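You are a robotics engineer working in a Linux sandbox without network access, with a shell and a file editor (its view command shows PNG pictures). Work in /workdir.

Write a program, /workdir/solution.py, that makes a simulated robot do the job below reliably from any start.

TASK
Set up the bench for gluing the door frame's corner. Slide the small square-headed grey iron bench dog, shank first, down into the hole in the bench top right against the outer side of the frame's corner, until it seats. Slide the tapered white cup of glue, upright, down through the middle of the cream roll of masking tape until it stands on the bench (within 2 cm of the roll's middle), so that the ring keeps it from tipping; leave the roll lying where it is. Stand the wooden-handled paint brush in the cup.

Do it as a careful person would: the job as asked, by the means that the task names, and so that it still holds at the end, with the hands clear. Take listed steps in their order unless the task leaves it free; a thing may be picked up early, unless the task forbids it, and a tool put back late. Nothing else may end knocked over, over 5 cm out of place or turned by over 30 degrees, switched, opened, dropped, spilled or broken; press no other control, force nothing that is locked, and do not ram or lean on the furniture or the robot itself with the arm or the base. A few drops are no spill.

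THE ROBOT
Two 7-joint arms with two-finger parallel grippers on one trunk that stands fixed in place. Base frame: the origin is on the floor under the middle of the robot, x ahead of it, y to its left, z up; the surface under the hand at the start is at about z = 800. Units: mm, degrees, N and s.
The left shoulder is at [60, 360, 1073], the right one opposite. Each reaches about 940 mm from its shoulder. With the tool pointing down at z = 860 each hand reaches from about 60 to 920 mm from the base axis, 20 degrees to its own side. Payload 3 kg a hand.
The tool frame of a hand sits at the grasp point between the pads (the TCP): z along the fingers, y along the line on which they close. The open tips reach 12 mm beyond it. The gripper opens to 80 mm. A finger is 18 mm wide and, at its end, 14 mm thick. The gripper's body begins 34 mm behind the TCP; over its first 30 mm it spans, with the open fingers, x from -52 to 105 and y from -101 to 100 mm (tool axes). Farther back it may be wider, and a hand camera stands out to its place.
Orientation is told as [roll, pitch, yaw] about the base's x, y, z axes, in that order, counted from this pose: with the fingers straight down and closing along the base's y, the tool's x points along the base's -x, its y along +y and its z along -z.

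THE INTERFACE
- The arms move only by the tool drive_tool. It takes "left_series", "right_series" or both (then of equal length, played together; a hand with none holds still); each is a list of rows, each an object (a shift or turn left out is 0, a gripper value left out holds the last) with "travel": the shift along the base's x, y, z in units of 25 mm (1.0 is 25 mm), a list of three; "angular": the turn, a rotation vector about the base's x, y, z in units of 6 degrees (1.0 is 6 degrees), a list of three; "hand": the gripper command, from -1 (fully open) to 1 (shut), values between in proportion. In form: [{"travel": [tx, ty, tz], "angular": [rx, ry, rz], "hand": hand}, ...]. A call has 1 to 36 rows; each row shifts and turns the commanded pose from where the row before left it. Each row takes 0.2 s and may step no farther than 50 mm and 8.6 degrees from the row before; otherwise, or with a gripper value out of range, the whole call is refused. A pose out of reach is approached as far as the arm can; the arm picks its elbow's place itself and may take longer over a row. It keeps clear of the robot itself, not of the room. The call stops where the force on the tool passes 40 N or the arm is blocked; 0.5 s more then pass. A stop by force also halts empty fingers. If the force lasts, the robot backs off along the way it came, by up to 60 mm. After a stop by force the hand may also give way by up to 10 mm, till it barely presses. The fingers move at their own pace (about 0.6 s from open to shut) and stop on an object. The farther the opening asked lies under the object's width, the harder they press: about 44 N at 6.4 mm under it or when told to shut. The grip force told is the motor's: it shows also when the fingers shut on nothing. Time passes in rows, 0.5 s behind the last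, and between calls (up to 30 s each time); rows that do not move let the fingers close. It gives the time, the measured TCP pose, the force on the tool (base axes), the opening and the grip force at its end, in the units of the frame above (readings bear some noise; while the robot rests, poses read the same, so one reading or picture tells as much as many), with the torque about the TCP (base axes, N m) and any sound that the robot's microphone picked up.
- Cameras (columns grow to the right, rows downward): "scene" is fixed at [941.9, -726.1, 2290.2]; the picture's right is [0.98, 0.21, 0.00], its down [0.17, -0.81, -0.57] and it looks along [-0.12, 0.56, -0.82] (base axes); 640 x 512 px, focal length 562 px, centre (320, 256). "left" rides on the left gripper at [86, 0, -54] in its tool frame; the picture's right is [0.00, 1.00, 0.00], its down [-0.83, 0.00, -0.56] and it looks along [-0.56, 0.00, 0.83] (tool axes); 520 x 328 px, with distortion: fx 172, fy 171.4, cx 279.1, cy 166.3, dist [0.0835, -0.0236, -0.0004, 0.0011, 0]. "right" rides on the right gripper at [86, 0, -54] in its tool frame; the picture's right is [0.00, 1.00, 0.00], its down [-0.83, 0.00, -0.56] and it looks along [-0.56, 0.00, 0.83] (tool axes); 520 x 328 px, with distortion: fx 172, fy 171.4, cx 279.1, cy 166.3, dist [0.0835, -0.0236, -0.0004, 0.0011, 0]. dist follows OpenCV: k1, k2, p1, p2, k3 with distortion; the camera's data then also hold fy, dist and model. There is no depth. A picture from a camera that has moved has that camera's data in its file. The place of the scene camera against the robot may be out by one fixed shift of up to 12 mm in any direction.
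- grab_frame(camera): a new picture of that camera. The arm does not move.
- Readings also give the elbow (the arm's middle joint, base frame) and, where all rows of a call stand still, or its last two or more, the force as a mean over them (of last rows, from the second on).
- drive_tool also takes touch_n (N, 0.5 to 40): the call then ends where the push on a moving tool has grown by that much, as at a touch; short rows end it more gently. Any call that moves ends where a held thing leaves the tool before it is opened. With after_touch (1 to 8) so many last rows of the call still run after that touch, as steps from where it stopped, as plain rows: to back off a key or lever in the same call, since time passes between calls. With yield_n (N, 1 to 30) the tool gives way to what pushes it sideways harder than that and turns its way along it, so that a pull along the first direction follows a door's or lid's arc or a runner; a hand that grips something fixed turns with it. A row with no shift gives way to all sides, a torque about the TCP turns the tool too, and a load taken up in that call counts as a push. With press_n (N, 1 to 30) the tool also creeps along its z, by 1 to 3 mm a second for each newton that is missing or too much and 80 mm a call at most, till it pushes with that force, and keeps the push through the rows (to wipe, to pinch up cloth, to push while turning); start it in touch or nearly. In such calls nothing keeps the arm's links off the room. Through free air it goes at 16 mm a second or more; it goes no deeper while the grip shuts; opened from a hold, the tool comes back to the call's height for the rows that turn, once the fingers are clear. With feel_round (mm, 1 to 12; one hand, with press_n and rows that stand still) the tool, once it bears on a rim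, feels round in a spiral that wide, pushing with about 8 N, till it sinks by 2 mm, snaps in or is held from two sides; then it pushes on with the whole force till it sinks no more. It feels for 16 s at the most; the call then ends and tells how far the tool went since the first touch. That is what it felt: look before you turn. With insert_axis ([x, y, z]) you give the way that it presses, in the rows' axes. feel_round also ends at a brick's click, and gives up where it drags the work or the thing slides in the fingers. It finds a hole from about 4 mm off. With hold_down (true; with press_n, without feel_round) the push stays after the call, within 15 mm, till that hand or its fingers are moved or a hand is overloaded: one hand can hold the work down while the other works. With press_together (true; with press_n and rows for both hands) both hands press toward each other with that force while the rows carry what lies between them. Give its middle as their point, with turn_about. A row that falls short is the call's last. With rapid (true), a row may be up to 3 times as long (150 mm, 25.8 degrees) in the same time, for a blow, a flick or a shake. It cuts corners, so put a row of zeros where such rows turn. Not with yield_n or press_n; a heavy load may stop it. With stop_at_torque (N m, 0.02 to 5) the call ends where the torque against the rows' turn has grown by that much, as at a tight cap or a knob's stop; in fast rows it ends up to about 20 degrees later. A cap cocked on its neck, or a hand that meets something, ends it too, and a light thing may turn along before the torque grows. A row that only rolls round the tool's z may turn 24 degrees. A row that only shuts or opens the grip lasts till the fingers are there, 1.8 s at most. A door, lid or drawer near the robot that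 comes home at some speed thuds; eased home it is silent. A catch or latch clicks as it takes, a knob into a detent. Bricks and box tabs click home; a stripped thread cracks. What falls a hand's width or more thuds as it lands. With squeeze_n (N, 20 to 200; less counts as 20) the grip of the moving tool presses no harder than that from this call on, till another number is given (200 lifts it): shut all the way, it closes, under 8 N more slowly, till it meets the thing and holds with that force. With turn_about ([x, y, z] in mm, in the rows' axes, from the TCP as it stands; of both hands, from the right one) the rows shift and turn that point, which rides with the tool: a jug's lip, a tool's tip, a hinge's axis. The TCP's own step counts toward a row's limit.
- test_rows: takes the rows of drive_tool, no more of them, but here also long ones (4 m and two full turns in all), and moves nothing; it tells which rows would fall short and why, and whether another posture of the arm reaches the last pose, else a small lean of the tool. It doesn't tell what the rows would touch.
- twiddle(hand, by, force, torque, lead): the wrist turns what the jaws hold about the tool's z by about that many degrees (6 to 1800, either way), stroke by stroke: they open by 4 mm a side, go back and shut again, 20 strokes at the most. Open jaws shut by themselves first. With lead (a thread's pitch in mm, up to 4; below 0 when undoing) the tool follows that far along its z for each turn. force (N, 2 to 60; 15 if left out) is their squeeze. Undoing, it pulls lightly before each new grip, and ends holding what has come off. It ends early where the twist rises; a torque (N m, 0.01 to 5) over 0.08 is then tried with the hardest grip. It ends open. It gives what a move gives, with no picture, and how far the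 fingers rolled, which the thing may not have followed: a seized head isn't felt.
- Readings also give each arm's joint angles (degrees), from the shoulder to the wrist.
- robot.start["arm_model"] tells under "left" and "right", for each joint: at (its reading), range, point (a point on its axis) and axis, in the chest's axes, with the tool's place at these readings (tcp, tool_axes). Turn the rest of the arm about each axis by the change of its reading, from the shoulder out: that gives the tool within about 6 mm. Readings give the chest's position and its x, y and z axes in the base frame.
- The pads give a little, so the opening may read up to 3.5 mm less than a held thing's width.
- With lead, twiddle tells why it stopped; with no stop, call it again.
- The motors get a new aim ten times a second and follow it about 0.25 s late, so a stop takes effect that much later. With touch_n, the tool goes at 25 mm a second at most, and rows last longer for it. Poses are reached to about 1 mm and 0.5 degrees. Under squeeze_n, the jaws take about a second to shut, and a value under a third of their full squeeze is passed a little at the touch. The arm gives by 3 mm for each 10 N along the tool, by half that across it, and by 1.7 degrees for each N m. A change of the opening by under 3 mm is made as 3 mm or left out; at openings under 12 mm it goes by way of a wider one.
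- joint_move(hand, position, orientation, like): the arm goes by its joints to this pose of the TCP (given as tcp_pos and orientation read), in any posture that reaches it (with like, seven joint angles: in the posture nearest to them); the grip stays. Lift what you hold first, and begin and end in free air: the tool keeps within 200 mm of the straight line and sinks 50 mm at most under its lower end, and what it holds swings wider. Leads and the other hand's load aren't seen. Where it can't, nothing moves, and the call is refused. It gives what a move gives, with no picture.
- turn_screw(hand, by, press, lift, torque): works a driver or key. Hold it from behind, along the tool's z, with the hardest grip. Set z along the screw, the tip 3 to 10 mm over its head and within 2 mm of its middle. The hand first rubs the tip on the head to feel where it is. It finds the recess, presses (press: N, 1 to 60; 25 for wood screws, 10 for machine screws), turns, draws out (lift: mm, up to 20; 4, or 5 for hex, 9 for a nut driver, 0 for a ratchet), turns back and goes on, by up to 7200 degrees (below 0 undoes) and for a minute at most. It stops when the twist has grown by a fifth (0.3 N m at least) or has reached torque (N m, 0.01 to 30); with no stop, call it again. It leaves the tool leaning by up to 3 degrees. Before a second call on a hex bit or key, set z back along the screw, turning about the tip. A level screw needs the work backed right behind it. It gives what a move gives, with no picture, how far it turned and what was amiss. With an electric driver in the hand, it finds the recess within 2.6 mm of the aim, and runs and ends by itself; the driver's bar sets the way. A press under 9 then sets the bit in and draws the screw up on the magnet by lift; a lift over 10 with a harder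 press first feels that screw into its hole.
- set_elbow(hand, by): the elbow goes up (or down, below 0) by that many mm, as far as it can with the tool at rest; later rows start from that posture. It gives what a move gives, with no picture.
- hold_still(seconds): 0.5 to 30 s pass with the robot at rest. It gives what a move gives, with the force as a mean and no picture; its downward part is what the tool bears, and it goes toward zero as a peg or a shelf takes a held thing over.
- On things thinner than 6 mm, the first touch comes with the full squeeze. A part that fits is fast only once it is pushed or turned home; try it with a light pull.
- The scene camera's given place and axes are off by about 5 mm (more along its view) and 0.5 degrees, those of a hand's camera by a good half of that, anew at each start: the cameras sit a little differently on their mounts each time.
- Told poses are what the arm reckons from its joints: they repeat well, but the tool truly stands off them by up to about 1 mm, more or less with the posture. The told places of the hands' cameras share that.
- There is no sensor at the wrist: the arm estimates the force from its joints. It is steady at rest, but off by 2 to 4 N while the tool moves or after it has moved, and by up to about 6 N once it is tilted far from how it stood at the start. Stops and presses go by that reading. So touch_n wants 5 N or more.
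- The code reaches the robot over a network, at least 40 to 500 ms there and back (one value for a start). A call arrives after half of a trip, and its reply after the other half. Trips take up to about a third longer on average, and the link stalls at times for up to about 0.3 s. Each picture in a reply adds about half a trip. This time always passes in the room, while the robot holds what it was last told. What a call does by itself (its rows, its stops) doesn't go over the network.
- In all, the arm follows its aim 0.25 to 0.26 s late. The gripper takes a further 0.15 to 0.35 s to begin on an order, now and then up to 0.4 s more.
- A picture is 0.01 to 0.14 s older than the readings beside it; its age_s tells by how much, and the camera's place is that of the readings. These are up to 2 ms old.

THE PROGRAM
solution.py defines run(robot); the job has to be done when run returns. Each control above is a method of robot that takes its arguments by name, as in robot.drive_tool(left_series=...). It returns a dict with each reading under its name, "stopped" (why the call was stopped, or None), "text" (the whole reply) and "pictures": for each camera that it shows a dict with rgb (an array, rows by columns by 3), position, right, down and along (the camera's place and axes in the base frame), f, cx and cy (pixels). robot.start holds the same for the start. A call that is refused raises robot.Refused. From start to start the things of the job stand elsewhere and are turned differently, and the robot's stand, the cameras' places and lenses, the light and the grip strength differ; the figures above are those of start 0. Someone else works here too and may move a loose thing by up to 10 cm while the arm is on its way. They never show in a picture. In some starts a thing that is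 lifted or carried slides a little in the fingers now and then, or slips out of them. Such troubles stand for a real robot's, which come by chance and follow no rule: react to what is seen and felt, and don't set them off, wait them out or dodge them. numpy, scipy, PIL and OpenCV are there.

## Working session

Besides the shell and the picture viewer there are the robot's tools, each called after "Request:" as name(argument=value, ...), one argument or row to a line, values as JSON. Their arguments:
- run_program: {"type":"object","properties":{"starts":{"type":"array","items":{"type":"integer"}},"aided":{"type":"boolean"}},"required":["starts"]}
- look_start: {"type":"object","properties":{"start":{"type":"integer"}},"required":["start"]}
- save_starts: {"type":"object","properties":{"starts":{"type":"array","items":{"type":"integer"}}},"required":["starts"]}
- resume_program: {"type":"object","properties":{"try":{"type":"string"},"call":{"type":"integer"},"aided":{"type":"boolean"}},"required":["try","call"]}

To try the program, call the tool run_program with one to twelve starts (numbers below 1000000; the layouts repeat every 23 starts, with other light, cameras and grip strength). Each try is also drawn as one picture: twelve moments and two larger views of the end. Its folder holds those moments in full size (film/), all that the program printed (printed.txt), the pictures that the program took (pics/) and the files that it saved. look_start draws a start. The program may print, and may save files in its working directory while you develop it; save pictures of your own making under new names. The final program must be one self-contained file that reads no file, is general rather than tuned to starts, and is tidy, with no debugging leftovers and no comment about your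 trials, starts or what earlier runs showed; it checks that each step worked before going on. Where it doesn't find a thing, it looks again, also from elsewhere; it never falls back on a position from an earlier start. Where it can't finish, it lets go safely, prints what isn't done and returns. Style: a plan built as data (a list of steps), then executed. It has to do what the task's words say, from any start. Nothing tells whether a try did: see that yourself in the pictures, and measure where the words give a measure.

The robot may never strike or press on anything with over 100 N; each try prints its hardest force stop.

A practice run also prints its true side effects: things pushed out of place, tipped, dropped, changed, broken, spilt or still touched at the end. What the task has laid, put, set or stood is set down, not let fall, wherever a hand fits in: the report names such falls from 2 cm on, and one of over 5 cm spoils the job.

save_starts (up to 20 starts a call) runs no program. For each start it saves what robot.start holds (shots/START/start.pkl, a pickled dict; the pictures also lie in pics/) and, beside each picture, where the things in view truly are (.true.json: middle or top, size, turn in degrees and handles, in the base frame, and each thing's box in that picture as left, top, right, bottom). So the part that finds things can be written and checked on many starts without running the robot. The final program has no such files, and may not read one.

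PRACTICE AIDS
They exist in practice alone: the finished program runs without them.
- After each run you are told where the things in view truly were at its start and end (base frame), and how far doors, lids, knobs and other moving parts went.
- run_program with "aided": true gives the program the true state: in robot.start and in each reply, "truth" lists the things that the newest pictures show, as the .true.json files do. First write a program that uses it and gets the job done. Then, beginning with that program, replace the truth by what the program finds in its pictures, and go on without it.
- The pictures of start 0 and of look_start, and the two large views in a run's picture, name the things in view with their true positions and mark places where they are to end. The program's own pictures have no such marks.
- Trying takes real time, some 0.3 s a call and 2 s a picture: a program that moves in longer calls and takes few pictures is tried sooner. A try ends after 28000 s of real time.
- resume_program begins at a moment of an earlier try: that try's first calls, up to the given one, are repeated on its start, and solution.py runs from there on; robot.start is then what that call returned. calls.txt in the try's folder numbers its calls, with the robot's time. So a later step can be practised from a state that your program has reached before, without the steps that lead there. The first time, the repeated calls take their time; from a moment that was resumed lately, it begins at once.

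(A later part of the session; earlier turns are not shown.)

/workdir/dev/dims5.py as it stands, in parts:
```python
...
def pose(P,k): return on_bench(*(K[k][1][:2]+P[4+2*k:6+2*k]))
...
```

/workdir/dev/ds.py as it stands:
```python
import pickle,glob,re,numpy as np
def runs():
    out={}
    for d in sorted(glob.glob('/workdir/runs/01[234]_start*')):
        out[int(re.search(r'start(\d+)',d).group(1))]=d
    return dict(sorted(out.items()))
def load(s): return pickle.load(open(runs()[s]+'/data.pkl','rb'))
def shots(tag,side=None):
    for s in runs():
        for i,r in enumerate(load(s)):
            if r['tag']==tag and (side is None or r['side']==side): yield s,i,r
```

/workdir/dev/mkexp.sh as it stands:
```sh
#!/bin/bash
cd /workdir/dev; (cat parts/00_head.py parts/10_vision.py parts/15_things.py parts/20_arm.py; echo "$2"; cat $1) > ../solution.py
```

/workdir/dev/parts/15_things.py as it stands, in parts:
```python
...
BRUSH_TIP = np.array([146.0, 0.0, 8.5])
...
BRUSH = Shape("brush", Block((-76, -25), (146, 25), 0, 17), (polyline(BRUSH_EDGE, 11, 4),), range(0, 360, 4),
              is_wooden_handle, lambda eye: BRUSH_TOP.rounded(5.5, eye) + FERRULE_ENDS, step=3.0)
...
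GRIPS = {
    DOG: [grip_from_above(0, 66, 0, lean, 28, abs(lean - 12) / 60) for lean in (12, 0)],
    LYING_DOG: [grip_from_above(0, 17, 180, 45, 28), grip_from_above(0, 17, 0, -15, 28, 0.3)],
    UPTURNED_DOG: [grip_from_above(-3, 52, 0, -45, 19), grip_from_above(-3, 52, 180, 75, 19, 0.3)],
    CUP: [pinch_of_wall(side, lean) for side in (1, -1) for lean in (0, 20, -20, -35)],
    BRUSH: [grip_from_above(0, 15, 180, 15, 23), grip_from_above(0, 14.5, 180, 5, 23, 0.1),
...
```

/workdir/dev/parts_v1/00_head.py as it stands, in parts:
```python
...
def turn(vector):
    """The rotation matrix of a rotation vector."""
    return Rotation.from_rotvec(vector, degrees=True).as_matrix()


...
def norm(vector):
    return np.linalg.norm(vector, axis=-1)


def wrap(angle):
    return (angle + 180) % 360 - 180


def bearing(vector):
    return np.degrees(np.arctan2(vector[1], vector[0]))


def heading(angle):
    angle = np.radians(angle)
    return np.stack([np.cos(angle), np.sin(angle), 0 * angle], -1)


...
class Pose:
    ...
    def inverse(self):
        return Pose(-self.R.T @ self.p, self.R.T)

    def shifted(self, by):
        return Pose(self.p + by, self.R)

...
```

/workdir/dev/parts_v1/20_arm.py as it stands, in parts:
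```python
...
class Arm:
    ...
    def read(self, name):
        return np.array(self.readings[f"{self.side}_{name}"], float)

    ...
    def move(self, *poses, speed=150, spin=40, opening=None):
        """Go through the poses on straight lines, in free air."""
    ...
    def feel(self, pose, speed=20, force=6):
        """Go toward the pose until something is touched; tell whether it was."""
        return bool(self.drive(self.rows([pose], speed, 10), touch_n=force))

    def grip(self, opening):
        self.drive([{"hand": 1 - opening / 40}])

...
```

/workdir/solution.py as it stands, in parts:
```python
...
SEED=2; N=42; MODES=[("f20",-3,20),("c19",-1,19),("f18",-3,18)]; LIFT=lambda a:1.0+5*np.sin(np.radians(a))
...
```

```bash
cd /workdir/dev; cat parts/30_task.py
```

```text
# ---------------------------------------------------------------- the job

PARKED = {"left": Pose(np.array([380.0, 680.0, 1150.0]), pointing(45)),
          "right": Pose(np.array([380.0, -600.0, 1150.0]), pointing(-40))}
# Where to look over the bench from: the arm, the tool's x and y, and its lean. The first five make up the survey.
LOOKOUTS = [("left", 720, 330, 0), ("left", 500, 420, 15), ("left", 500, 100, 15), ("right", 520, -60, 15),
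            ("right", 520, -330, 15), ("right", 400, -150, 25), ("right", 400, -450, 25), ("left", 400, 250, 25),
            ("left", 420, 540, 25), ("left", 740, 100, 0), ("left", 700, 540, 0)]


def best_attested(found):
    """The sightings, those first that are well supported and borne out by others."""
    def evidence(one):
        return sum(other.support ** 3 for other in found if other.shape is one.shape and other.apart(one) < 15)
    return sorted(found, key=lambda one: (-evidence(one), -one.support))


class Job:
    def __init__(self, robot):
        readings = dict(robot.start)
        self.left, self.right = (Arm(robot, side, readings) for side in ("left", "right"))
        self.bench = Bench()
        self.holding = None

    # ------------------------------------------------------------ looking

    def go(self, arm, poses):
        """Take the empty hand to the first of the poses that it reaches with ease; the other one makes room."""
        options = []
        for pose in poses:
            angles = arm.joints.posture(pose)
            options.append((arm.joints.strain(angles), pose, angles))
            if options[-1][0] < 0.2:
                break
        _, pose, angles = min(options, key=lambda option: option[0])
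        if angles is None:
            raise OutOfReach(f"the {arm.side} hand cannot reach there")
        self.park(self.left if arm is self.right else self.right)
        arm.travel(pose, angles, self.bench.safe_level())

    def park(self, arm):
        if not self.is_parked(arm):
            arm.travel(PARKED[arm.side], arm.joints.posture(PARKED[arm.side]), self.bench.safe_level())

    def is_parked(self, arm):
        return norm(arm.pose.p - PARKED[arm.side].p) < 10

    def look_at(self, arm, point, distance, yaw=0, leans=(0, 15, 30, -15, 45, -30, -45)):
        poses = (arm.viewpoint(point, yaw + extra, lean, distance) for extra in (0, -15, 15) for lean in leans)
        self.go(arm, (raised(pose, self.bench.safe_level()) for pose in poses))
        return arm.look()

    def look_out(self, side, x, y, lean):
        arm = getattr(self, side)
        self.go(arm, [raised(Pose(np.array([x, y, BENCH + 280]), pointing(0, lean)), self.bench.safe_level())])
        return arm.look()

    def plausible(self, view, name):
        """What may be the named thing in the view: not what would stand where another thing does."""
        return [one for one in sightings(view, SHAPES[name]) if self.bench.gap(one.middle[None] * (1, 1, 0), name) > 5]

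    def keep_track(self, view, but):
        """Follow the other things that the view shows have been moved; tell whether there are any."""
        moved = False
        for name in ("cup", "tape roll"):
            known = self.bench.things.get(name)
            if known and name != but and refine([view], known.shape, known.pose).support < 0.35:
                for one in self.plausible(view, name)[:1]:
                    if one.support > 0.75 and 15 < one.apart(known) < 130:
                        moved = self.bench.note(one)
        return bool(moved)

    def arms_for(self, thing):
        """Both arms, the one better placed for the thing first."""
        if thing.middle[1] < (250 if thing.shape.name == "bench dog" else -250):
            return self.right, self.left
        return self.left, self.right

    def confirm(self, guess):
        """Look closely from one side and the other until two pictures agree on the thing, or give None."""
        name, earlier = guess.shape.name, []
        for shift in (-55, 55, -80, 80):
            try:
                view = self.look_at(self.arms_for(guess)[0], guess.middle + shift * Y, 260 if name == "brush" else 210)
            except OutOfReach:
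                continue
            found = [one for one in sightings(view, SHAPES[name]) if one.apart(guess) < 220]
            agreed = [refine([view, other_view], one.shape, one.pose)
                      for one in found for other_view, other in earlier
                      if other.shape is one.shape and one.apart(other) < 5
                      and norm(view.camera.p - other_view.camera.p) > 70]
            best = max(agreed, key=lambda one: one.support, default=None)
            if best and best.support > 0.6:
                self.bench.note(best)
                self.keep_track(view, name)
                return best
            earlier += [(view, one) for one in found]
            promising = max((one for _, one in earlier), key=lambda one: one.support, default=None)
            if promising and promising.support > 0.72:
                guess = promising
            elif shift > 0:
                break
        return None

    def find(self, name):
        """Find a thing where it was last seen, else anywhere on the bench."""
        last = self.bench.things.get(name)
        if last and (found := self.confirm(last)):
            return found
        near = last.middle[:2] if last else np.array([600, 0])
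        lookouts = sorted(LOOKOUTS, key=lambda lookout: norm(near - lookout[1:3]))
        guesses, tried = [], []
        for lookout in lookouts:
            guesses += self.plausible(self.look_out(*lookout), name)
            for guess in best_attested(guesses):
                worth_it = guess.support > 0.8 or (lookout is lookouts[-1] and len(tried) < 5)
                if worth_it and all(guess.apart(other) > 40 for other in tried):
                    tried.append(guess)
                    if found := self.confirm(guess):
                        return found
        raise Lost(f"the {name} is nowhere to be seen")

    def calibrate(self, arm, corner, views):
        """Measure the frame's corner and how the arm's camera sits on its mount, from several sides at once."""
        def place(values):
            for view in views:
                view.mount_error = values[3:]
            return slid(corner.pose, values)

        views = views + [self.look_at(arm, corner.pose.p + 20 * Y, 210, yaw, (-10, 0, -25)) for yaw in (-45, 0, 45)]
        values, support = fit(views, CORNER, place, np.array([10, 10, 1, 3, 3, 4, 0.3, 0.3, 0.3]), (10, 6, 3, 2))
        if support < 0.6:
            raise Setback(f"the {arm.side} camera's pictures of the frame's corner do not agree")
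        arm.mount_error = values[3:]
        return Sighting(CORNER, place(values), support)

    # ------------------------------------------------------------ handling

    def pick_up(self, transfer):
        """Grip the thing, after a look from just above it and another with the fingers round it."""
        arm, grip, shape = transfer.arm, transfer.grip, transfer.thing.shape
        self.park(self.left if arm is self.right else self.right)
        hover = transfer.pick.at_height(max(transfer.pick.p[2], BENCH + shape.block.top, BENCH + 45) + 40)
        arm.travel(hover, transfer.angles, self.bench.safe_level())
        arm.grip(grip.opening)
        view = arm.look()
        seen = refine([view], shape, transfer.thing.pose, (8, 5, 3))
        if seen.support < 0.4 or seen.apart(transfer.thing) > 6:
            raise Setback(f"the {shape.name} has moved")
        if self.keep_track(view, shape.name):
            raise Setback(f"something near the {shape.name} has moved")
        transfer.thing = seen
        arm.move(transfer.pick.at_height(hover.p[2]))
        arm.feel(transfer.pick, speed=25)
        if arm.pose.p[2] > transfer.pick.p[2] + 4:
            raise Setback(f"the hand met something on its way down to the {shape.name}")
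        seen = refine([arm.look()], shape, transfer.thing.pose, (12, 8, 5, 3))
        if seen.support < 0.25 or seen.apart(transfer.thing) > 6:
            raise Setback(f"the {shape.name} is not between the fingers")
        transfer.grip = replace(grip, tool=transfer.thing.pose.inverse() @ arm.pose)
        arm.grip(0)
        self.holding = Holding(transfer, [])
        self.check_hold()

    def has_hold(self):
        transfer = self.holding.transfer
        return abs(transfer.arm.opening - transfer.grip.width) < min(4, 0.6 * transfer.grip.width)

    def check_hold(self):
        if not self.has_hold():
            raise Setback(f"the {self.holding.transfer.thing.shape.name} is not in the fingers")

    def carry(self, transfer):
        self.holding.trail = self.bench.route(transfer)
        transfer.arm.move(*self.holding.trail, speed=110, spin=35)
        self.check_hold()

    def regard_load(self, transfer, view):
        """Allow for how the thing has slid and swivelled in the fingers."""
        def place(values):
            return view.tool @ Pose(values[:3], turn(swivel * Y + values[3:])) @ transfer.grip.tool.inverse()

        fits = []
        for swivel in (0, -4, 4, -8, 8, -13, 13):
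            values, support = fit([view], transfer.thing.shape, place, np.array([3, 1, 2, 1, 3, 1]), (12, 6, 3))
            fits.append((support - abs(swivel + values[4]) / 200, place(values)))
        support, pose = max(fits, key=lambda one: one[0])
        if support > 0.4:
            transfer.grip = replace(transfer.grip, tool=pose.inverse() @ view.tool)

    def lower(self, transfer, slack):
        """Take the held thing straight down until it rests, which has to be within slack of its target's height."""
        arm, place = transfer.arm, transfer.place
        arm.move(place.at_height(arm.pose.p[2]), speed=60)
        if not arm.feel(place.shifted(7 * Z)):
            arm.feel(place.shifted(-slack * Z), speed=6)
        self.check_hold()
        if arm.pose.p[2] > place.p[2] + slack:
            raise Setback(f"the {transfer.thing.shape.name} met something on its way down")

    def let_go(self, opening, rests_as):
        """Open the fingers, and note where the thing now rests."""
        self.holding.transfer.arm.grip(opening)
        self.holding = None
        self.bench.note(rests_as)

    def shift(self, transfer, shape):
        """Put a thing down on a free spot, where it will rest in the shape given."""
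        self.pick_up(transfer)
        self.carry(transfer)
        self.lower(transfer, 8)
        rest = on_bench(*transfer.target.point[:2], transfer.thing.yaw + transfer.swing)
        self.let_go(transfer.grip.opening, Sighting(shape, rest))
        transfer.arm.rise(self.bench.safe_level())

    def make_way(self, thing, targets):
        """A transfer of the thing to one of the targets; failing one, shift it to a freer spot and give None."""
        arms = self.arms_for(thing)
        transfer = self.bench.best_transfer(thing, GRIPS[thing.shape], targets, arms)
        if transfer is None:
            grips = GRIPS[thing.shape] + SHIFTING_GRIPS.get(thing.shape, [])
            interim = self.bench.best_transfer(thing, grips, self.bench.free_spots(thing, (0, 0, 0), 0, 50), arms)
            if interim is None:
                raise Setback(f"no hand can get at the {thing.shape.name}")
            self.shift(interim, thing.shape)
        return transfer

    def recover(self):
        """After a setback: put back what is still held, and take the hands up."""
        if self.holding:
            transfer, trail = self.holding.transfer, self.holding.trail
            arm, thing = transfer.arm, transfer.thing
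            arm.drive([{}] * 4)
            if self.has_hold() and trail:
                reached = int(np.argmin([norm((pose.p - arm.pose.p)[:2]) for pose in trail]))
                arm.drive(arm.rows([arm.pose.at_height(trail[reached].p[2])] + trail[reached::-1], 110, 35))
                if self.has_hold():
                    arm.feel(transfer.pick.shifted(-5 * Z), speed=12)
            below = thing.pose.shifted((arm.pose.p - transfer.pick.p) * (1, 1, 0))
            self.let_go(transfer.grip.opening, replace(thing, pose=below))
        for arm in (self.left, self.right):
            arm.rise(self.bench.safe_level())

    # ------------------------------------------------------------ the steps and their checks

    def measure_corner(self):
        for lookout in LOOKOUTS[3:7]:
            view = self.look_out(*lookout)
            for corner in sightings(view, [CORNER], 0.65)[:1]:
                corner = self.calibrate(self.right, corner, [view])
                self.calibrate(self.left, corner, [])
                self.bench.note(corner)
                return

    def corner_is_known(self):
        return "frame" in self.bench.things

    def survey(self):
        views = [self.look_out(*lookout) for lookout in LOOKOUTS[:5]]
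        if blue := blue_thing(views[-1]):
            self.bench.note(blue)
        for name in SHAPES:
            for one in best_attested([one for view in views for one in self.plausible(view, name)])[:1]:
                self.bench.note(one)
        for name in ("tape roll", "cup", "brush"):
            if name not in self.bench.things:
                self.find(name)

    def things_are_known(self):
        return {"tape roll", "cup", "brush"} <= set(self.bench.things)

    def seat_dog(self):
        dog = self.find("bench dog")
        if dog.shape is not DOG:
            foot, rests_as = ((57.5, 0, 14), DOG) if dog.shape is LYING_DOG else ((14, 0, 17.5), LYING_DOG)
            if transfer := self.make_way(dog, self.bench.free_spots(dog, foot, 90, 0)):
                self.shift(transfer, rests_as)
            return
        corner = self.bench.things["frame"]
        hole = Target(corner.pose.p - SHANK * Z, square_with=corner.yaw, approach=corner.pose.R @ (-18 * X))
        transfer = self.make_way(dog, [hole])
        if transfer is None:
            return
        self.pick_up(transfer)
        self.carry(transfer)
        arm, seat = transfer.arm, transfer.place
        over_hole = seat.shifted((SHANK + 7) * Z)
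        arm.move(over_hole.shifted(hole.approach), over_hole, speed=50)
        arm.move(over_hole)
        if not arm.feel(seat.shifted((SHANK - 6) * Z), speed=8):
            arm.feel(seat.shifted(2 * Z))
        if arm.pose.p[2] > seat.p[2] + 6:
            arm.drive([{}] * 5, press_n=10, feel_round=6, insert_axis=[0, 0, -1])
        if arm.pose.p[2] < seat.p[2] + SHANK - 8:
            arm.feel(arm.pose.at_height(seat.p[2] - 6), speed=8, force=10)
        self.check_hold()
        if arm.pose.p[2] > seat.p[2] + 6:
            raise Setback("the bench dog did not go down into the hole")
        self.let_go(transfer.grip.opening, Sighting(SEATED_DOG, corner.pose))
        arm.rise(self.bench.safe_level())

    def dog_is_seated(self):
        if not self.bench.is_near("bench dog", "frame"):
            return False
        corner = self.bench.things["frame"]
        views = [self.look_at(self.right, corner.pose.p + 35 * Z, 170, yaw, (0, -15)) for yaw in (-30, 30)]
        dog = refine(views, SEATED_DOG, corner.pose)
        if dog.support < 0.6 or norm(dog.pose.p - corner.pose.p) > 3:
            return False
        self.bench.note(dog)
        return True

    def stand_cup(self):
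        roll = self.find("tape roll")
        transfer = self.make_way(self.find("cup"), [Target(roll.pose.p)])
        if transfer is None:
            return
        self.pick_up(transfer)
        self.carry(transfer)
        arm = transfer.arm
        for _ in range(5):
            view = arm.look()
            found = [refine([view], ROLL, roll.pose)]
            if found[0].support < 0.4:
                found = [one for one in sightings(view, [ROLL], 0.4) if one.apart(roll) < 140]
            if not found:
                raise Setback("the tape roll is no longer below the cup")
            moved, roll = found[0].apart(roll), self.bench.note(found[0])
            transfer.target = Target(roll.pose.p)
            if moved < 4:
                break
            arm.move(transfer.place.at_height(arm.pose.p[2]), speed=80)
        self.regard_load(transfer, view)
        self.lower(transfer, 8)
        self.let_go(24, Sighting(CUP, roll.pose))
        arm.rise(self.bench.safe_level())

    def cup_stands(self):
        """Whether the cup stands on the bench in the middle of the roll."""
        if not self.bench.is_near("cup", "tape roll"):
            return False
        last = self.bench.things["tape roll"]
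        views = [self.look_at(self.left, last.middle + shift * Y, 240) for shift in (-55, 55)]
        cup = refine(views, CUP_IN_ROLL, last.pose, (12, 8, 5, 3))
        roll = refine(views, ROLL_ROUND_CUP, cup.pose, (8, 5, 3))
        if cup.support < 0.55 or roll.support < 0.35 or cup.apart(roll) > 12:
            return False
        self.bench.note(cup)
        self.bench.note(roll)
        return True

    def stand_brush(self):
        brush = self.find("brush")
        cup = self.bench.things["cup"]
        transfer = self.make_way(brush, [Target(cup.pose.p + CUP_FLOOR * Z, BRUSH_TIP, tip=90)])
        if transfer is None:
            return
        self.pick_up(transfer)
        self.carry(transfer)
        arm = transfer.arm
        self.regard_load(transfer, arm.look())
        self.lower(transfer, 14)
        back = -heading(bearing(arm.pose.R @ Z))
        tip = (arm.pose @ transfer.grip.tool.inverse())(BRUSH_TIP)
        lean = Pose(tip + Z, turn(11 * np.cross(Z, back))) @ Pose(-tip, np.eye(3))
        arm.feel(lean @ arm.pose)
        self.let_go(60, Sighting(STANDING_BRUSH, cup.pose))
        arm.move(arm.pose.shifted(30 * back), speed=40)
        arm.move(arm.pose.shifted(60 * back + 30 * Z), speed=100)
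        arm.rise(self.bench.safe_level())

    def brush_stands(self):
        """Whether the brush stands on the cup's floor, leaning on the rim in whichever direction."""
        def place(values):
            R = turn((yaw + values[0]) * Z) @ turn(values[1] * X + (BRUSH_LEAN + values[2]) * Y) @ turn(90 * Y)
            return Pose(cup.pose.p + (values[3], values[4], CUP_FLOOR) - R @ BRUSH_TIP, R)

        if not self.bench.is_near("brush", "cup"):
            return False
        cup = self.bench.things["cup"]
        self.bench.note(Sighting(STANDING_BRUSH, cup.pose))
        for distance in (300, 380):
            views = [self.look_at(self.left, cup.pose.p + 90 * Z + shift * Y, distance) for shift in (-90, 90)]
            for yaw in range(0, 360, 10):
                if fit(views, STANDING_BRUSH, place, np.array([10, 3, 3, 4, 4]), (10, 5, 3, 2))[1] > 0.45:
                    return True
        self.bench.note(Sighting(BRUSH, cup.pose))
        return False

    def clear_hands(self):
        for arm in (self.left, self.right):
            self.park(arm)

    def hands_are_clear(self):
        return self.is_parked(self.left) and self.is_parked(self.right)


@dataclass
class Step:
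    """A part of the job: how to have a go at it, how to see that it is done, and how often to try.

    rests_on is an earlier step that a failed try may have undone.
    """
    text: str
    act: Callable
    is_done: Callable
    tries: int = 3
    rests_on: "Step" = None


PLAN = [
    Step("find the dog hole at the frame's corner", Job.measure_corner, Job.corner_is_known),
    Step("look over the bench", Job.survey, Job.things_are_known),
    Step("seat the bench dog in the hole", Job.seat_dog, Job.dog_is_seated, tries=30),
    CUP_STEP := Step("stand the cup in the tape roll", Job.stand_cup, Job.cup_stands, tries=8),
    Step("stand the brush in the cup", Job.stand_brush, Job.brush_stands, tries=25, rests_on=CUP_STEP),
    Step("take the hands clear", Job.clear_hands, Job.hands_are_clear),
]


def carry_out(job, step, troubles):
    """Try a step until it is seen to be done; tell whether it is."""
    for _ in range(step.tries):
        lost = False
        try:
            step.act(job)
        except troubles as trouble:
            print(f"{step.text}: {trouble}")
            lost = isinstance(trouble, Lost)
            with suppress(*troubles):
                job.recover()
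        with suppress(*troubles):
            if step.is_done(job):
                return True
            if step.rests_on and not step.rests_on.is_done(job) and not carry_out(job, step.rests_on, troubles):
                return False
        if lost:
            break
    return False


def run(robot):
    job, troubles = Job(robot), (Setback, robot.Refused)
    for number, step in enumerate(PLAN):
        if not carry_out(job, step, troubles):
            with suppress(*troubles):
                job.clear_hands()
            print("Not done: " + "; ".join(step.text for step in PLAN[number:-1] or PLAN[-1:]) + ".")
            return
    print("Done: the dog is seated, the cup stands in the roll and the brush in the cup.")
```

```bash
cd /workdir/dev; cat exp_rel.py hooks.py; cat lib.py live.py; ls ../runs | tail -20
```

```text
np.set_printoptions(precision=1, suppress=True, linewidth=200)
class XArm(Arm):
    def __init__(self, robot, side):
        self.robot, self.side, self.readings = robot, side, dict(robot.start); self.T = {}
    def truth(self, n):
        for o in self.readings.get("truth") or []: self.T[o["name"]] = o
        return self.T[n]
def run(robot):
    arm = XArm(robot, "left"); rng = np.random.default_rng(SEED)
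    def still(s=0.5): arm.readings.update(robot.hold_still(seconds=s))
    still()
    back0 = -heading(bearing(arm.pose.R @ Z)); nominal = GRIPS[BRUSH][0].tool
    home = np.array(arm.truth("masking tape")["centre"])[:2]
    def brush_pose():
        o = arm.truth("paint brush"); lean = o["tilt"] - 90
        yaw = o["yaw"] if lean > 7 else bearing(-back0)
        R = turn(yaw * Z) @ turn((90 - lean) * Y)
        if (R @ Z) @ back0 < 0: R = R @ turn(180 * X)
        return Pose(np.array(o["centre"]) - R @ np.array([39, 0, 8.5]), R)
    held = nominal
    for k in range(N):
        name, off, ang = MODES[k % len(MODES)]
        cup = np.r_[arm.truth("glue cup")["centre"][:2], 807.0]
        back = turn(rng.uniform(-12, 12) * Z) @ back0; side = np.cross(Z, back)
        R = turn(bearing(-back) * Z) @ turn(90 * Y)
        if (R @ Z) @ back < 0: R = R @ turn(180 * X)
        tip = cup + (off + rng.normal() * 1.5) * back + rng.normal() * 1.5 * side
        place = Pose(tip - R @ BRUSH_TIP, R) @ held
        arm.move(place.shifted(8 * Z), speed=40, spin=20)
        arm.feel(place.shifted(-8 * Z), speed=6)
        tip = (arm.pose @ held.inverse())(BRUSH_TIP)
        lean = Pose(tip + LIFT(ang) * Z, turn(ang * side)) @ Pose(-tip, np.eye(3))
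        st = 0; arm.move(*[Pose(tip + LIFT(ang * s) * Z, turn(ang * s * side)) @ Pose(-tip, np.eye(3)) @ arm.pose for s in (0.02, 0.5, 1)], speed=30, spin=12)
        still(); b0 = arm.truth("paint brush")["tilt"] - 90; c0 = arm.truth("glue cup")["tilt"]; f = arm.read("ft_force")
        RELEASE(arm)
        arm.move(arm.pose.shifted(25 * back), speed=40)
        log = []
        for j in range(5):
            still(0.5 if j < 4 else 2.0); log.append((arm.truth("glue cup")["tilt"], arm.truth("paint brush")["tilt"] - 90))
        c = np.array(arm.truth("glue cup")["centre"]) - cup; r = np.array(arm.truth("masking tape")["centre"])[:2] - cup[:2]
        print(k, name, int(st), f"pre {c0}/{b0} fz {f[2]:.0f}", (f"still {log[0]}" if len(set(log)) == 1 else " ".join(f"{a}/{b}" for a, b in log)), f"cup {c @ back:.0f},{c @ side:.0f}", flush=True)
        goal = brush_pose() @ nominal
        try: arm.move(goal.shifted(25 * back), goal, speed=40, spin=25)
        except Setback as e: print(e); return
        arm.grip(0); still()
        if not 20 < arm.opening < 27: print("lost", arm.opening); return
        b = brush_pose(); y = arm.pose.R @ Y; x = b.R @ X; x = x - y * (x @ y); x /= norm(x); y = y * np.sign(y @ b.R @ Y)
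        R = np.c_[x, y, np.cross(x, y)]; held = Pose(b([39, 0, 8.5]) - R @ np.array([39, 0, 8.5]), R).inverse() @ arm.pose
        arm.move(arm.pose.shifted(4 * Z), speed=30)


# ======== development hooks
import pickle as _pk, time as _tm, traceback as _tb
np.set_printoptions(precision=1, suppress=True, linewidth=200)
_LOG = []; _T = {}; _J = []
_NAMES = {"bench dog": "iron bench dog", "cup": "glue cup", "tape roll": "masking tape", "brush": "paint brush", "frame": "dog hole", "water pot": "brush water pot"}
def _truth():
    for o in _J[0].left.readings.get("truth") or []: _T[o["name"]] = o
def _t(name):
    _truth(); o = _T.get(_NAMES.get(name, name))
    return None if o is None else np.array(o.get("centre", o.get("top")), float)
def _say(*a): print(f"[{_J[0].left.readings['time_s']:.0f}]", *a)
def _sh(shape): return next((k for k, v in globals().items() if v is shape), shape.name)
def _desc(s):
    if s is None: return "None"
    t = _t(s.shape.name); m = s.pose.p if s.shape is CORNER else s.pose([39, 0, 0]) if s.shape is BRUSH else s.middle
    return f"{_sh(s.shape)} {m[:2]} yaw {s.yaw:.0f} sup {s.support:.2f}" + ("" if t is None else f" err {m[:2] - t[:2]}")
def _wrap(cls, name, after=None, before=None):
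    f = getattr(cls, name)
    def g(self, *a, **k):
        if before: before(self, *a, **k)
        t0 = _tm.process_time(); r = f(self, *a, **k)
        if after: after(self, r, _tm.process_time() - t0, *a, **k)
        return r
    setattr(cls, name, g)
_vi = View.__init__
def _vinit(self, picture, *a):
    _vi(self, picture, *a); self.pic = dict(picture)
View.__init__ = _vinit
def _looked(arm, v, dt):
    import sys
    _truth(); tags = [f.name for f in _tb.extract_stack() if f.name not in ("g", "_looked", "<listcomp>")][-3:]
    _LOG.append(dict(pic=v.pic, side=arm.side, tag="/".join(tags), p=v.tool.p, R=v.tool.R, w=arm.opening, truth=dict(_T), err=arm.mount_error.copy(), t=arm.readings["time_s"], things={k: (_sh(s.shape), s.pose.p, s.pose.R) for k, s in _J[0].bench.things.items()}))
_wrap(Arm, "look", _looked)
_wrap(Job, "__init__", lambda j, *a: _J.append(j))
_wrap(Job, "calibrate", lambda j, r, dt, arm, *a: _say("cal", arm.side, _desc(r), arm.mount_error))
_wrap(Job, "confirm", lambda j, r, dt, g: _say("confirm", _desc(r), f"#{len(_LOG) - 1}"))
_wrap(Job, "survey", lambda j, r, dt: _say("survey", "; ".join(f"{_sh(s.shape)}{s.middle[:2].round()}{s.support:.2f}" + ("" if _t(k) is None or k == "frame" else f"/{norm(s.middle[:2] - _t(k)[:2]):.0f}") for k, s in j.bench.things.items())))
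PLAN[1].act = Job.survey
def _tr(b, r, dt, *a):
    _say("plan", None if r is None else f"{r.arm.side} grip {(GRIPS[r.thing.shape] + SHIFTING_GRIPS.get(r.thing.shape, [])).index(r.grip)} yaw {r.thing.yaw:.0f} swing {r.swing:.0f} tip {r.target.tip} to {r.target.point} q {r.angles.round()}", f"{dt:.1f}s")
_wrap(Bench, "best_transfer", _tr)
def _held(tr):
    t = _t(tr.thing.shape.name)
    if t is None: return ""
    b = tr.thing.shape.block; pose = tr.arm.pose @ tr.grip.tool.inverse()
    return f"held err {pose([39, 0, 8.5] if tr.thing.shape is BRUSH else np.r_[np.add(b.low, b.high), b.top] / 2) - t} tilt {_T[_NAMES[tr.thing.shape.name]].get('tilt')}"
_wrap(Job, "pick_up", lambda j, r, dt, tr: _say("picked", f"w {tr.arm.opening:.1f} f {tr.arm.read('grip_force'):.0f} sup {tr.thing.support:.2f}", _held(tr), f"#{len(_LOG) - 1}"))
_wrap(Job, "carry", lambda j, r, dt, tr: _say("carried", _held(tr), tr.arm.read("joint angles").round()))
_wrap(Job, "regard_load", lambda j, r, dt, tr, v: _say("regarded", _held(tr), f"#{len(_LOG) - 1}"))
_wrap(Job, "lower", lambda j, r, dt, tr, s: _say("lowered", f"dz {tr.arm.pose.p[2] - tr.place.p[2]:.1f}", tr.arm.read("ft_force"), _held(tr)))
def _drove(arm, r, dt, rows, **o):
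    if "feel_round" in o: _say("feel_round", arm.readings["text"][:260].replace("\n", " "), arm.pose.p)
    elif r and "as much as" not in r: _say("STOP", arm.pose.p, r[:70])
_wrap(Arm, "drive", _drove)
for _s in PLAN[2:5]:
    if _s.is_done:
        def _mk(f):
            def g(job):
                r = f(job); _say(f.__name__, r, f"#{len(_LOG) - 1}"); return r
            return g
        _s.is_done = _mk(_s.is_done)
_run = run
def run(robot):
    try: _run(robot)
    finally:
        _truth(); _pk.dump(_LOG, open("data.pkl", "wb"))
        for n in ("iron bench dog", "glue cup", "paint brush"):
            if n in _T: print(n, _T[n]["centre"], "tilt", _T[n]["tilt"], end="; ")
import os,time
_d=os.path.dirname(os.path.abspath(__file__))
exec(''.join(open(f'{_d}/parts/{n}').read() for n in sorted(os.listdir(_d+'/parts')) if n.endswith('.py')))
import ds
from geo import mont,save
def V(r,err=None): return View(r['pic'],np.zeros(6) if err is None else err,Pose(r['p'],r['R']),r['w'])
def draw(view,items,k=1):
    im=cv2.resize((view.colour*(0.6+0.4*view.clear[...,None])).astype(np.uint8),None,fx=k,fy=k,interpolation=cv2.INTER_CUBIC)
    for shape,pose in items:
        for u,v in view.pixels(pose(np.concatenate([o.points for o in shape.seen_from(pose.inverse()(view.camera.p))]))): cv2.circle(im,(int((u+.5)*k),int((v+.5)*k)),0 if k<2 else 1,(0,255,0),-1)
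    return im
def T(r,n):
    o=r['truth'][n]; return np.array(o.get('centre',o.get('top')),float)
import pickle,glob,re
def recs(pat='01[56]_*'):
    for d in sorted(glob.glob('/workdir/runs/'+pat)):
        for i,r in enumerate(pickle.load(open(d+'/data.pkl','rb'))): yield d.split('/')[-1],i,r
014_start41
014_start42
014_start43
014_start44
014_start45
014_start46
015_start24
015_start25
016_start26
016_start27
016_start28
016_start29
016_start31
016_start32
017_start23
017_start29
017_start30
017_start35
018_start30
019_start30
```

```bash
cd /workdir/runs; cat 019_start30/printed.txt | tail -40; cat 018_start30/printed.txt | tail -70; sed -n 160,200p 017_start30/calls.txt | cut -c1-200
```

```text
0 f20 0 pre 0/20 fz -2 1/22 0/18 0/18 0/20 1/22 cup -1,1
lost 0.0
0 c11 0 pre 0/11 fz -1 0/21 0/21 0/21 0/21 0/21 cup 0,1 roll -0,-1 yaw 7
1 c17 0 pre 0/16 fz -1 0/22 0/22 0/22 0/22 0/22 cup 2,1 roll -1,-2 yaw -0
2 n11 0 pre 0/11 fz -1 0/21 0/21 0/21 0/21 0/21 cup 2,1 roll -2,-1 yaw 3
3 c11 0 pre 0/9 fz 2 0/21 0/21 0/21 0/21 0/21 cup 2,1 roll -2,-4 yaw -2
4 c17 0 pre 0/18 fz 2 0/22 0/22 0/22 0/22 0/22 cup 0,0 roll -4,-4 yaw -0
5 n11 0 pre 0/11 fz -0 0/20 0/20 3/25 0/17 0/18 cup 0,0 roll -1,-3 yaw -3
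6 c11 0 pre 0/11 fz -3 0/22 0/22 0/22 0/22 0/22 cup 0,0 roll -0,-3 yaw -0
7 c17 0 pre 3/16 fz 3 0/22 0/22 0/22 0/22 0/22 cup 4,0 roll 1,-3 yaw -2
8 n11 0 pre 0/11 fz -0 0/21 0/21 0/21 0/21 0/21 cup 0,-1 roll -4,-2 yaw -2
9 c11 1 pre 0/6 fz 3 0/22 0/22 0/22 0/22 0/22 cup 1,1 roll -4,-2 yaw -0
10 c17 0 pre 0/18 fz 0 0/21 0/21 0/21 0/21 0/21 cup 1,-0 roll -4,-3 yaw -1
11 n11 0 pre 0/11 fz -1 2/23 0/20 0/19 2/23 0/22 cup -0,4 roll -3,-1 yaw 1
12 c11 0 pre 0/11 fz -2 0/21 0/21 0/21 0/21 0/21 cup 0,0 roll -1,-5 yaw 2
13 c17 0 pre 0/17 fz -1 0/21 0/21 0/21 0/21 0/21 cup 0,0 roll -2,-5 yaw 0
14 n11 0 pre 0/11 fz -1 0/22 0/22 0/19 0/19 0/18 cup 2,1 roll -0,-3 yaw 1
15 c11 0 pre 0/11 fz -1 0/22 0/22 0/22 0/22 0/22 cup -0,-1 roll -2,-4 yaw 0
16 c17 0 pre 0/17 fz 1 0/21 0/21 0/21 0/21 0/21 cup 1,0 roll -2,-3 yaw 1
17 n11 0 pre 0/9 fz -2 3/25 1/23 0/20 0/18 0/21 cup 2,2 roll -0,-3 yaw 5
18 c11 0 pre 0/11 fz -3 0/21 0/21 0/21 0/21 0/21 cup 0,0 roll -0,-4 yaw -1
19 c17 1 pre 0/6 fz 1 0/21 0/21 0/21 0/21 0/21 cup -1,-1 roll -2,-4 yaw 1
20 n11 0 pre 0/11 fz -1 0/21 0/21 0/21 0/21 0/21 cup 3,-2 roll 0,-3 yaw 2
21 c11 0 pre 0/11 fz -2 0/21 0/21 0/21 0/21 0/21 cup 0,-1 roll -3,-0 yaw 0
22 c17 0 pre 0/17 fz -1 0/22 0/22 0/22 0/22 0/22 cup 1,-1 roll -3,1 yaw 0
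23 n11 0 pre 0/10 fz -2 0/21 0/21 0/21 0/21 0/21 cup 4,-1 roll -1,0 yaw 1
24 c11 0 pre 0/11 fz -2 2/24 3/24 0/22 2/24 0/17 cup -9,-2 roll -5,2 yaw 1
25 c17 1 pre 0/7 fz 4 0/22 0/22 0/22 0/22 0/22 cup 1,-1 roll 4,3 yaw 0
26 n11 0 pre 0/10 fz -2 0/21 0/21 0/21 0/21 0/21 cup 3,1 roll 4,3 yaw 1
27 c11 0 pre 0/10 fz -1 0/22 0/22 0/22 0/22 0/22 cup 0,0 roll 0,2 yaw -1
28 c17 1 pre 0/9 fz 3 0/21 0/21 0/21 0/21 0/21 cup -1,0 roll -0,2 yaw -0
29 n11 0 pre 0/9 fz -2 0/21 3/25 0/18 0/22 1/23 cup 2,1 roll 1,2 yaw 2
160 245.2 s drive_tool
161 246.4 s drive_tool
162 247.6 s hold_still
163 247.7 s grab_frame
164 248.8 s drive_tool
165 252.4 s drive_tool
166 253.5 s hold_still
167 253.6 s grab_frame
168 255.6 s drive_tool
169 262.8 s drive_tool
170 263.9 s hold_still
171 264.0 s grab_frame
172 265.0 s drive_tool
173 270.2 s drive_tool
174 273.0 s drive_tool
175 275.1 s drive_tool
176 276.3 s drive_tool
177 277.8 s drive_tool
178 279.2 s drive_tool
179 281.2 s drive_tool
180 282.7 s drive_tool
181 286.7 s joint_move
182 288.1 s drive_tool
183 289.2 s hold_still
184 289.4 s grab_frame
185 291.6 s drive_tool
186 292.7 s hold_still
187 292.8 s grab_frame
188 294.4 s drive_tool
189 297.2 s joint_move
190 299.0 s drive_tool
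```

```bash
cd /workdir/dev; cat > exp_rel2.py <<'EOF'

np.set_printoptions(precision=1, suppress=True, linewidth=200)
class XArm(Arm):
    def __init__(self, robot, side):
        self.robot, self.side, self.readings = robot, side, dict(robot.start); self.T = {}
    def truth(self, n):
        for o in self.readings.get("truth") or []: self.T[o["name"]] = o
        return self.T[n]
def run(robot):
    arm = XArm(robot, "left"); rng = np.random.default_rng(SEED)
    def still(s=0.5): arm.readings.update(robot.hold_still(seconds=s))
    def state(): return (arm.truth("glue cup")["tilt"], arm.truth("paint brush")["tilt"] - 90)
    def watch():
        log = []
        for j in range(5):
            still(1.0 if j == 0 else 0.5); log.append(state() + tuple(arm.truth("paint brush")["centre"]))
        a = np.array(log, float); moving = np.ptp(a[:, 2:], axis=0).max() > 1.1 or np.ptp(a[:, 1]) > 1.5
        return moving, (" ".join(f"{a}/{b}" for a, b, *_ in log) if moving else f"still {log[0][:2]}")
    still()
    back0 = -heading(bearing(arm.pose.R @ Z)); nominal = GRIPS[BRUSH][0].tool
    def brush_pose():
        o = arm.truth("paint brush"); lean = o["tilt"] - 90
        yaw = o["yaw"] if lean > 7 else bearing(-back0)
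        R = turn(yaw * Z) @ turn((90 - lean) * Y)
        if (R @ Z) @ back0 < 0: R = R @ turn(180 * X)
        return Pose(np.array(o["centre"]) - R @ np.array([39, 0, 8.5]), R)
    held = nominal
    for k in range(N):
        name, off, ang, slow = MODES[k % len(MODES)]
        cup = np.r_[arm.truth("glue cup")["centre"][:2], 807.0]
        back = turn(rng.uniform(-12, 12) * Z) @ back0; side = np.cross(Z, back)
        R = turn(bearing(-back) * Z) @ turn(90 * Y)
        if (R @ Z) @ back < 0: R = R @ turn(180 * X)
        tip = cup + (off + rng.normal() * 1.2) * back + rng.normal() * 1.2 * side
        place = Pose(tip - R @ BRUSH_TIP, R) @ held
        arm.move(place.shifted(8 * Z), speed=40, spin=20)
        arm.feel(place.shifted(-8 * Z), speed=6)
        brush = arm.pose @ held.inverse(); tip = brush(BRUSH_TIP)
        def leaned(a, lift=0): return Pose(tip + lift * Z, turn(a * side)) @ Pose(-tip, np.eye(3)) @ brush
        arm.move(*[leaned(ang * s, LIFT(ang * s)) @ held for s in (0.02, 0.5, 1)], speed=30, spin=12)
        still(); pre = state(); f = arm.read("ft_force")
        arm.grip(50); still(); mid = state()
        out = leaned(ang) @ nominal
        arm.move(arm.pose.shifted(30 * back), speed=slow)
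        moving, text = watch()
        c = np.array(arm.truth("glue cup")["centre"]) - cup
        print(k, name, f"pre {pre} fz {f[2]:.0f} open {mid}", text, f"cup {c @ back:.0f},{c @ side:.0f} yaw {wrap(arm.truth('paint brush')['yaw'] - bearing(-back)):.0f}", flush=True)
        for j in range(4):
            if not moving: break
            arm.move(leaned(PALM) @ nominal, speed=25, spin=10); still(1.0); mid = state(); still(); mid2 = state()
            arm.move(leaned(PALM + 11) @ nominal, speed=8, spin=4)
            arm.move(arm.pose.shifted(15 * back), speed=40)
            moving, text = watch()
            print("   steady", mid, mid2, text, flush=True)
        goal = brush_pose() @ nominal @ Pose(3 * Z, np.eye(3))
        try: arm.move(goal.shifted(10 * back), goal, speed=40, spin=25)
        except Setback as e: print(e); return
        arm.grip(0); still()
        if not 20 < arm.opening < 27: print("lost", arm.opening); return
        b = brush_pose(); y = arm.pose.R @ Y; x = b.R @ X; x = x - y * (x @ y); x /= norm(x); y = y * np.sign(y @ b.R @ Y)
        R = np.c_[x, y, np.cross(x, y)]; held = Pose(b([39, 0, 8.5]) - R @ np.array([39, 0, 8.5]), R).inverse() @ arm.pose
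        arm.move(arm.pose.shifted(4 * Z), speed=30)
EOF
./mkexp.sh exp_rel2.py 'SEED=1; N=36; PALM=5; MODES=[("f19",-6,19,40),("p5",-6,5,10),("f14",-6,14,10),("n11",7,11,40)]; LIFT=lambda a:0.3+5*np.sin(np.radians(a))'
```

```text
(no output)
```

Request:
resume_program(
  try="017_start30",
  call=171,
  aided=true,
)

```text
start 30: the program ran to its end; ended at 1176 s after 607 calls; force stops 0; side effects: glue brush is still touched; picture: runs/020_start30/film.png
truly, at the start (base frame, mm): iron bench dog middle [595.0, -357.0, 837.0], turned 180.0 degrees; dog hole top [648.0, -230.0, 760.0], turned -90.0 degrees; glue cup middle [724.0, -19.0, 838.0], turned -21.0 degrees; bench end top [1130.0, 400.0, 800.0], turned -90.0 degrees; paint brush middle [584.0, 92.0, 808.0], turned 118.0 degrees; masking tape middle [756.0, 193.0, 812.0], turned -90.0 degrees; tape measure middle [587.0, -590.0, 833.0], turned -90.0 degrees
truly, at the end (base frame, mm): iron bench dog middle [647.0, -230.0, 797.0], turned 180.0 degrees; dog hole top [648.0, -230.0, 760.0], turned -90.0 degrees; glue cup middle [753.0, 213.0, 838.0], turned -14.0 degrees; bench end top [1130.0, 400.0, 800.0], turned -90.0 degrees; paint brush middle [739.0, 242.0, 911.0], turned -64.0 degrees; masking tape middle [751.0, 207.0, 812.0], turned -90.0 degrees; brush water pot middle [940.0, 370.0, 847.0], turned -90.0 degrees; tin lid middle [1060.0, 250.0, 803.0], turned -90.0 degrees; tape measure middle [587.0, -590.0, 833.0], turned -90.0 degrees; packing block middle [500.0, 550.0, 820.0], turned -90.0 degrees; wooden wedge middle [875.0, 601.0, 809.0], turned -2.0 degrees; wooden wedge middle [875.0, 652.0, 809.0], turned 5.0 degrees
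0, 22) cup -1,2 yaw 1
1 p5 pre (0, 2) fz 0 open (0, 0) still (0, 0) cup 0,0 yaw -0
2 f14 pre (0, 14) fz -1 open (0, 21) still (0, 21) cup 4,2 yaw 12
3 n11 pre (0, 11) fz -1 open (0, 21) still (0, 21) cup 5,-6 yaw 1
4 f19 pre (0, 19) fz -2 open (0, 21) still (0, 21) cup -0,-1 yaw -0
5 p5 pre (0, 3) fz 1 open (0, 11) still (0, 21) cup -1,-0 yaw -0
6 f14 pre (0, 11) fz 2 open (0, 18) 0/21 2/24 0/21 1/22 0/20 cup -4,-1 yaw -0
   steady (0, 15) (0, 15) still (0, 21)
7 n11 pre (0, 11) fz -2 open (0, 21) still (0, 21) cup 7,2 yaw -2
8 f19 pre (0, 19) fz -2 open (0, 21) still (0, 21) cup -4,0 yaw 0
9 p5 pre (0, 5) fz -3 open (0, 13) still (0, 21) cup -1,0 yaw -3
10 f14 pre (0, 14) fz -1 open (0, 20) still (0, 21) cup -3,-2 yaw 4
11 n11 pre (0, 11) fz -2 open (0, 22) still (0, 22) cup 5,2 yaw 1
12 f19 pre (0, 19) fz -2 open (0, 22) still (0, 22) cup -2,1 yaw 1
13 p5 pre (0, 5) fz -1 open (0, 13) still (0, 21) cup -1,-2 yaw 0
14 f14 pre (0, 14) fz -1 open (0, 21) still (0, 21) cup 1,1 yaw -1
15 n11 pre (0, 10) fz -1 open (0, 21) still (0, 22) cup 5,1 yaw -2
16 f19 pre (0, 19) fz -1 open (0, 21) still (0, 21) cup 0,0 yaw -0
17 p5 pre (0, 5) fz -2 open (0, 12) still (0, 21) cup -1,-1 yaw -0
18 f14 pre (0, 10) fz 2 open (0, 19) 0/19 0/18 1/22 0/18 1/22 cup -2,1 yaw -1
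   steady (0, 14) (0, 14) still (0, 21)
19 n11 pre (0, 9) fz 1 open (0, 20) still (0, 22) cup 6,3 yaw 1
20 f19 pre (0, 18) fz -2 open (0, 21) still (0, 21) cup -1,-2 yaw 1
21 p5 pre (0, 5) fz -2 open (0, 13) still (0, 22) cup -2,-1 yaw 0
22 f14 pre (0, 14) fz -3 open (0, 22) still (0, 22) cup 1,-3 yaw 2
23 n11 pre (0, 11) fz -2 open (0, 21) still (0, 21) cup 5,0 yaw 1
24 f19 pre (0, 18) fz -3 open (0, 21) still (0, 21) cup 0,0 yaw 1
25 p5 pre (0, 1) fz -2 open (0, 0) still (0, 0) cup -1,-1 yaw -1
26 f14 pre (0, 14) fz -3 open (0, 21) still (0, 21) cup 1,1 yaw 6
27 n11 pre (0, 11) fz -3 open (0, 22) still (0, 22) cup 1,-2 yaw 3
28 f19 pre (0, 19) fz -4 open (0, 21) still (0, 21) cup -1,-1 yaw -1
29 p5 pre (0, 6) fz -1 open (0, 13) still (0, 21) cup -1,2 yaw -2
30 f14 pre (0, 14) fz -2 open (0, 21) still (0, 21) cup 1,-0 yaw 0
31 n11 pre (0, 11) fz -2 open (0, 21) 0/20 2/24 1/22 0/22 0/22 cup 2,-3 yaw 7
   steady (0, 17) (0, 17) still (0, 21)
32 f19 pre (0, 19) fz -3 open (0, 21) still (0, 21) cup -1,-1 yaw 1
33 p5 pre (0, 3) fz -2 open (0, 11) still (0, 21) cup 1,1 yaw -0
34 f14 pre (0, 13) fz -2 open (0, 21) still (0, 21) cup -2,2 yaw -2
35 n11 pre (0, 11) fz -3 open (0, 21) still (0, 21) cup 4,-3 yaw -4
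```

```bash
cd /workdir/dev; python3 - <<'EOF'
s=open('exp_rel2.py').read()
s=s.replace('''        moving, text = watch()
        c = np''','''        moving, text = watch()
        if moving or k % 6 == 0: text += " " + pics()
        c = np''')
s=s.replace('''            arm.move(leaned(PALM) @ nominal, speed=25, spin=10); still(1.0); mid = state(); still(); mid2 = state()
            arm.move(leaned(PALM + 11) @ nominal, speed=8, spin=4)
            arm.move(arm.pose.shifted(15 * back), speed=40)
''','''            arm.move((leaned(8) @ nominal).shifted(-8 * back), speed=25, spin=10); mid = state(); still(); mid2 = state()
            arm.move(arm.pose.shifted(38 * back), speed=10)
''')
s=s.replace('''    still()
    back0''','''    def pics():
        ims = [cv2.GaussianBlur(robot.grab_frame(camera="left")["pictures"]["left"]["rgb"].astype(np.float32), (0, 0), 1.5) for _ in range(3)]
        d = np.ptp(ims, axis=0).max(-1)
        return f"max {d.max():.0f} n10 {(d > 10).sum()} n20 {(d > 20).sum()}"
    still()
    back0''')
open('exp_rel2.py','w').write(s)
EOF
./mkexp.sh exp_rel2.py 'SEED=2; N=44; MODES=[("p8",-5,8,10),("p8",-4,8,10),("p8",-6,8,10),("n11",7,11,40)]; LIFT=lambda a:0.8+5*np.sin(np.radians(a))'
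```

```text
(no output)
```

Request:
resume_program(
  try="017_start30",
  call=171,
  aided=true,
)

```text
start 30: the program ran to its end; ended at 1368 s after 751 calls; force stops 0; side effects: glue brush is still touched; picture: runs/021_start30/film.png
truly, at the start (base frame, mm): iron bench dog middle [595.0, -357.0, 837.0], turned 180.0 degrees; dog hole top [648.0, -230.0, 760.0], turned -90.0 degrees; glue cup middle [724.0, -19.0, 838.0], turned -21.0 degrees; bench end top [1130.0, 400.0, 800.0], turned -90.0 degrees; paint brush middle [584.0, 92.0, 808.0], turned 118.0 degrees; masking tape middle [756.0, 193.0, 812.0], turned -90.0 degrees; tape measure middle [587.0, -590.0, 833.0], turned -90.0 degrees
truly, at the end (base frame, mm): iron bench dog middle [647.0, -230.0, 797.0], turned 180.0 degrees; dog hole top [648.0, -230.0, 760.0], turned -90.0 degrees; glue cup middle [729.0, 203.0, 838.0], turned -34.0 degrees; bench end top [1130.0, 400.0, 800.0], turned -90.0 degrees; paint brush middle [708.0, 227.0, 912.0], turned -49.0 degrees; masking tape middle [731.0, 200.0, 812.0], turned -90.0 degrees; brush water pot middle [940.0, 370.0, 847.0], turned -90.0 degrees; tape measure middle [587.0, -590.0, 833.0], turned -90.0 degrees; packing block middle [500.0, 550.0, 820.0], turned -90.0 degrees; tin lid middle [1060.0, 250.0, 803.0], turned -90.0 degrees; wooden wedge middle [875.0, 601.0, 809.0], turned -2.0 degrees
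cup -1,3 yaw -1
11 n11 pre (0, 11) fz -1 open (0, 21) still (0, 21) cup 3,2 yaw -1
12 p8 pre (0, 8) fz -1 open (0, 15) still (0, 22) max 15 n10 32425 n20 0 cup -0,-1 yaw -1
13 p8 pre (0, 8) fz -2 open (0, 16) still (0, 22) cup -0,2 yaw -0
14 p8 pre (0, 8) fz -2 open (0, 16) still (0, 21) cup -1,-2 yaw 2
15 n11 pre (0, 11) fz -2 open (0, 22) still (0, 22) cup 2,1 yaw 3
16 p8 pre (0, 8) fz -2 open (0, 16) still (0, 21) cup -1,3 yaw -1
17 p8 pre (0, 4) fz -2 open (0, 15) still (0, 22) cup 1,2 yaw 0
18 p8 pre (0, 6) fz -3 open (0, 14) still (0, 22) max 23 n10 96241 n20 18978 cup -0,1 yaw 0
19 n11 pre (0, 11) fz -2 open (0, 21) 2/23 1/22 0/19 0/22 2/23 max 118 n10 91484 n20 5747 cup 2,-0 yaw 8
   steady (0, 17) (0, 17) still (0, 21)
20 p8 pre (0, 8) fz -3 open (0, 16) still (0, 22) cup -2,-0 yaw -3
21 p8 pre (0, 4) fz -2 open (0, 14) still (0, 21) cup 2,-1 yaw -1
22 p8 pre (0, 3) fz -2 open (0, 13) still (0, 22) cup -0,2 yaw -0
23 n11 pre (0, 11) fz -2 open (0, 21) still (0, 21) cup 5,1 yaw 2
24 p8 pre (0, 8) fz -1 open (0, 16) still (0, 21) max 19 n10 60009 n20 0 cup 0,0 yaw 2
25 p8 pre (0, 9) fz -3 open (0, 16) still (0, 21) cup -1,1 yaw 1
26 p8 pre (0, 5) fz -2 open (0, 15) still (0, 22) cup -1,0 yaw 1
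27 n11 pre (0, 11) fz -3 open (0, 21) still (0, 21) cup 3,-1 yaw 4
28 p8 pre (0, 8) fz -1 open (0, 16) still (0, 22) cup -2,-0 yaw -1
29 p8 pre (0, 8) fz -2 open (0, 15) still (0, 21) cup -1,1 yaw -1
30 p8 pre (0, 8) fz -1 open (0, 16) still (0, 22) max 28 n10 123058 n20 30024 cup 0,0 yaw -0
31 n11 pre (0, 11) fz -2 open (0, 22) still (0, 22) cup 3,-1 yaw 0
32 p8 pre (0, 8) fz -3 open (0, 15) still (0, 21) cup -1,0 yaw -1
33 p8 pre (0, 8) fz -2 open (0, 16) still (0, 22) cup -2,-1 yaw -0
34 p8 pre (0, 7) fz -2 open (0, 15) still (0, 22) cup -1,1 yaw -0
35 n11 pre (0, 11) fz -2 open (0, 22) still (0, 22) cup 5,0 yaw -0
36 p8 pre (0, 8) fz -2 open (0, 15) still (0, 21) max 13 n10 25061 n20 0 cup -1,-2 yaw -0
37 p8 pre (0, 8) fz -2 open (0, 15) still (0, 22) cup -2,1 yaw 0
38 p8 pre (0, 8) fz -2 open (0, 15) still (0, 21) cup 0,0 yaw 2
39 n11 pre (0, 11) fz -3 open (0, 19) 0/17 0/18 0/19 0/19 2/23 max 143 n10 132641 n20 31943 cup 5,-0 yaw -0
   steady (0, 18) (0, 18) still (0, 21)
40 p8 pre (0, 8) fz -2 open (0, 15) still (0, 22) cup -3,-1 yaw -1
41 p8 pre (0, 8) fz -2 open (0, 15) still (0, 21) cup 0,0 yaw 2
42 p8 pre (0, 9) fz -2 open (0, 16) still (0, 21) max 15 n10 33367 n20 0 cup -1,-0 yaw 1
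43 n11 pre (0, 11) fz -3 open (0, 22) still (0, 22) cup 4,-0 yaw 2
```

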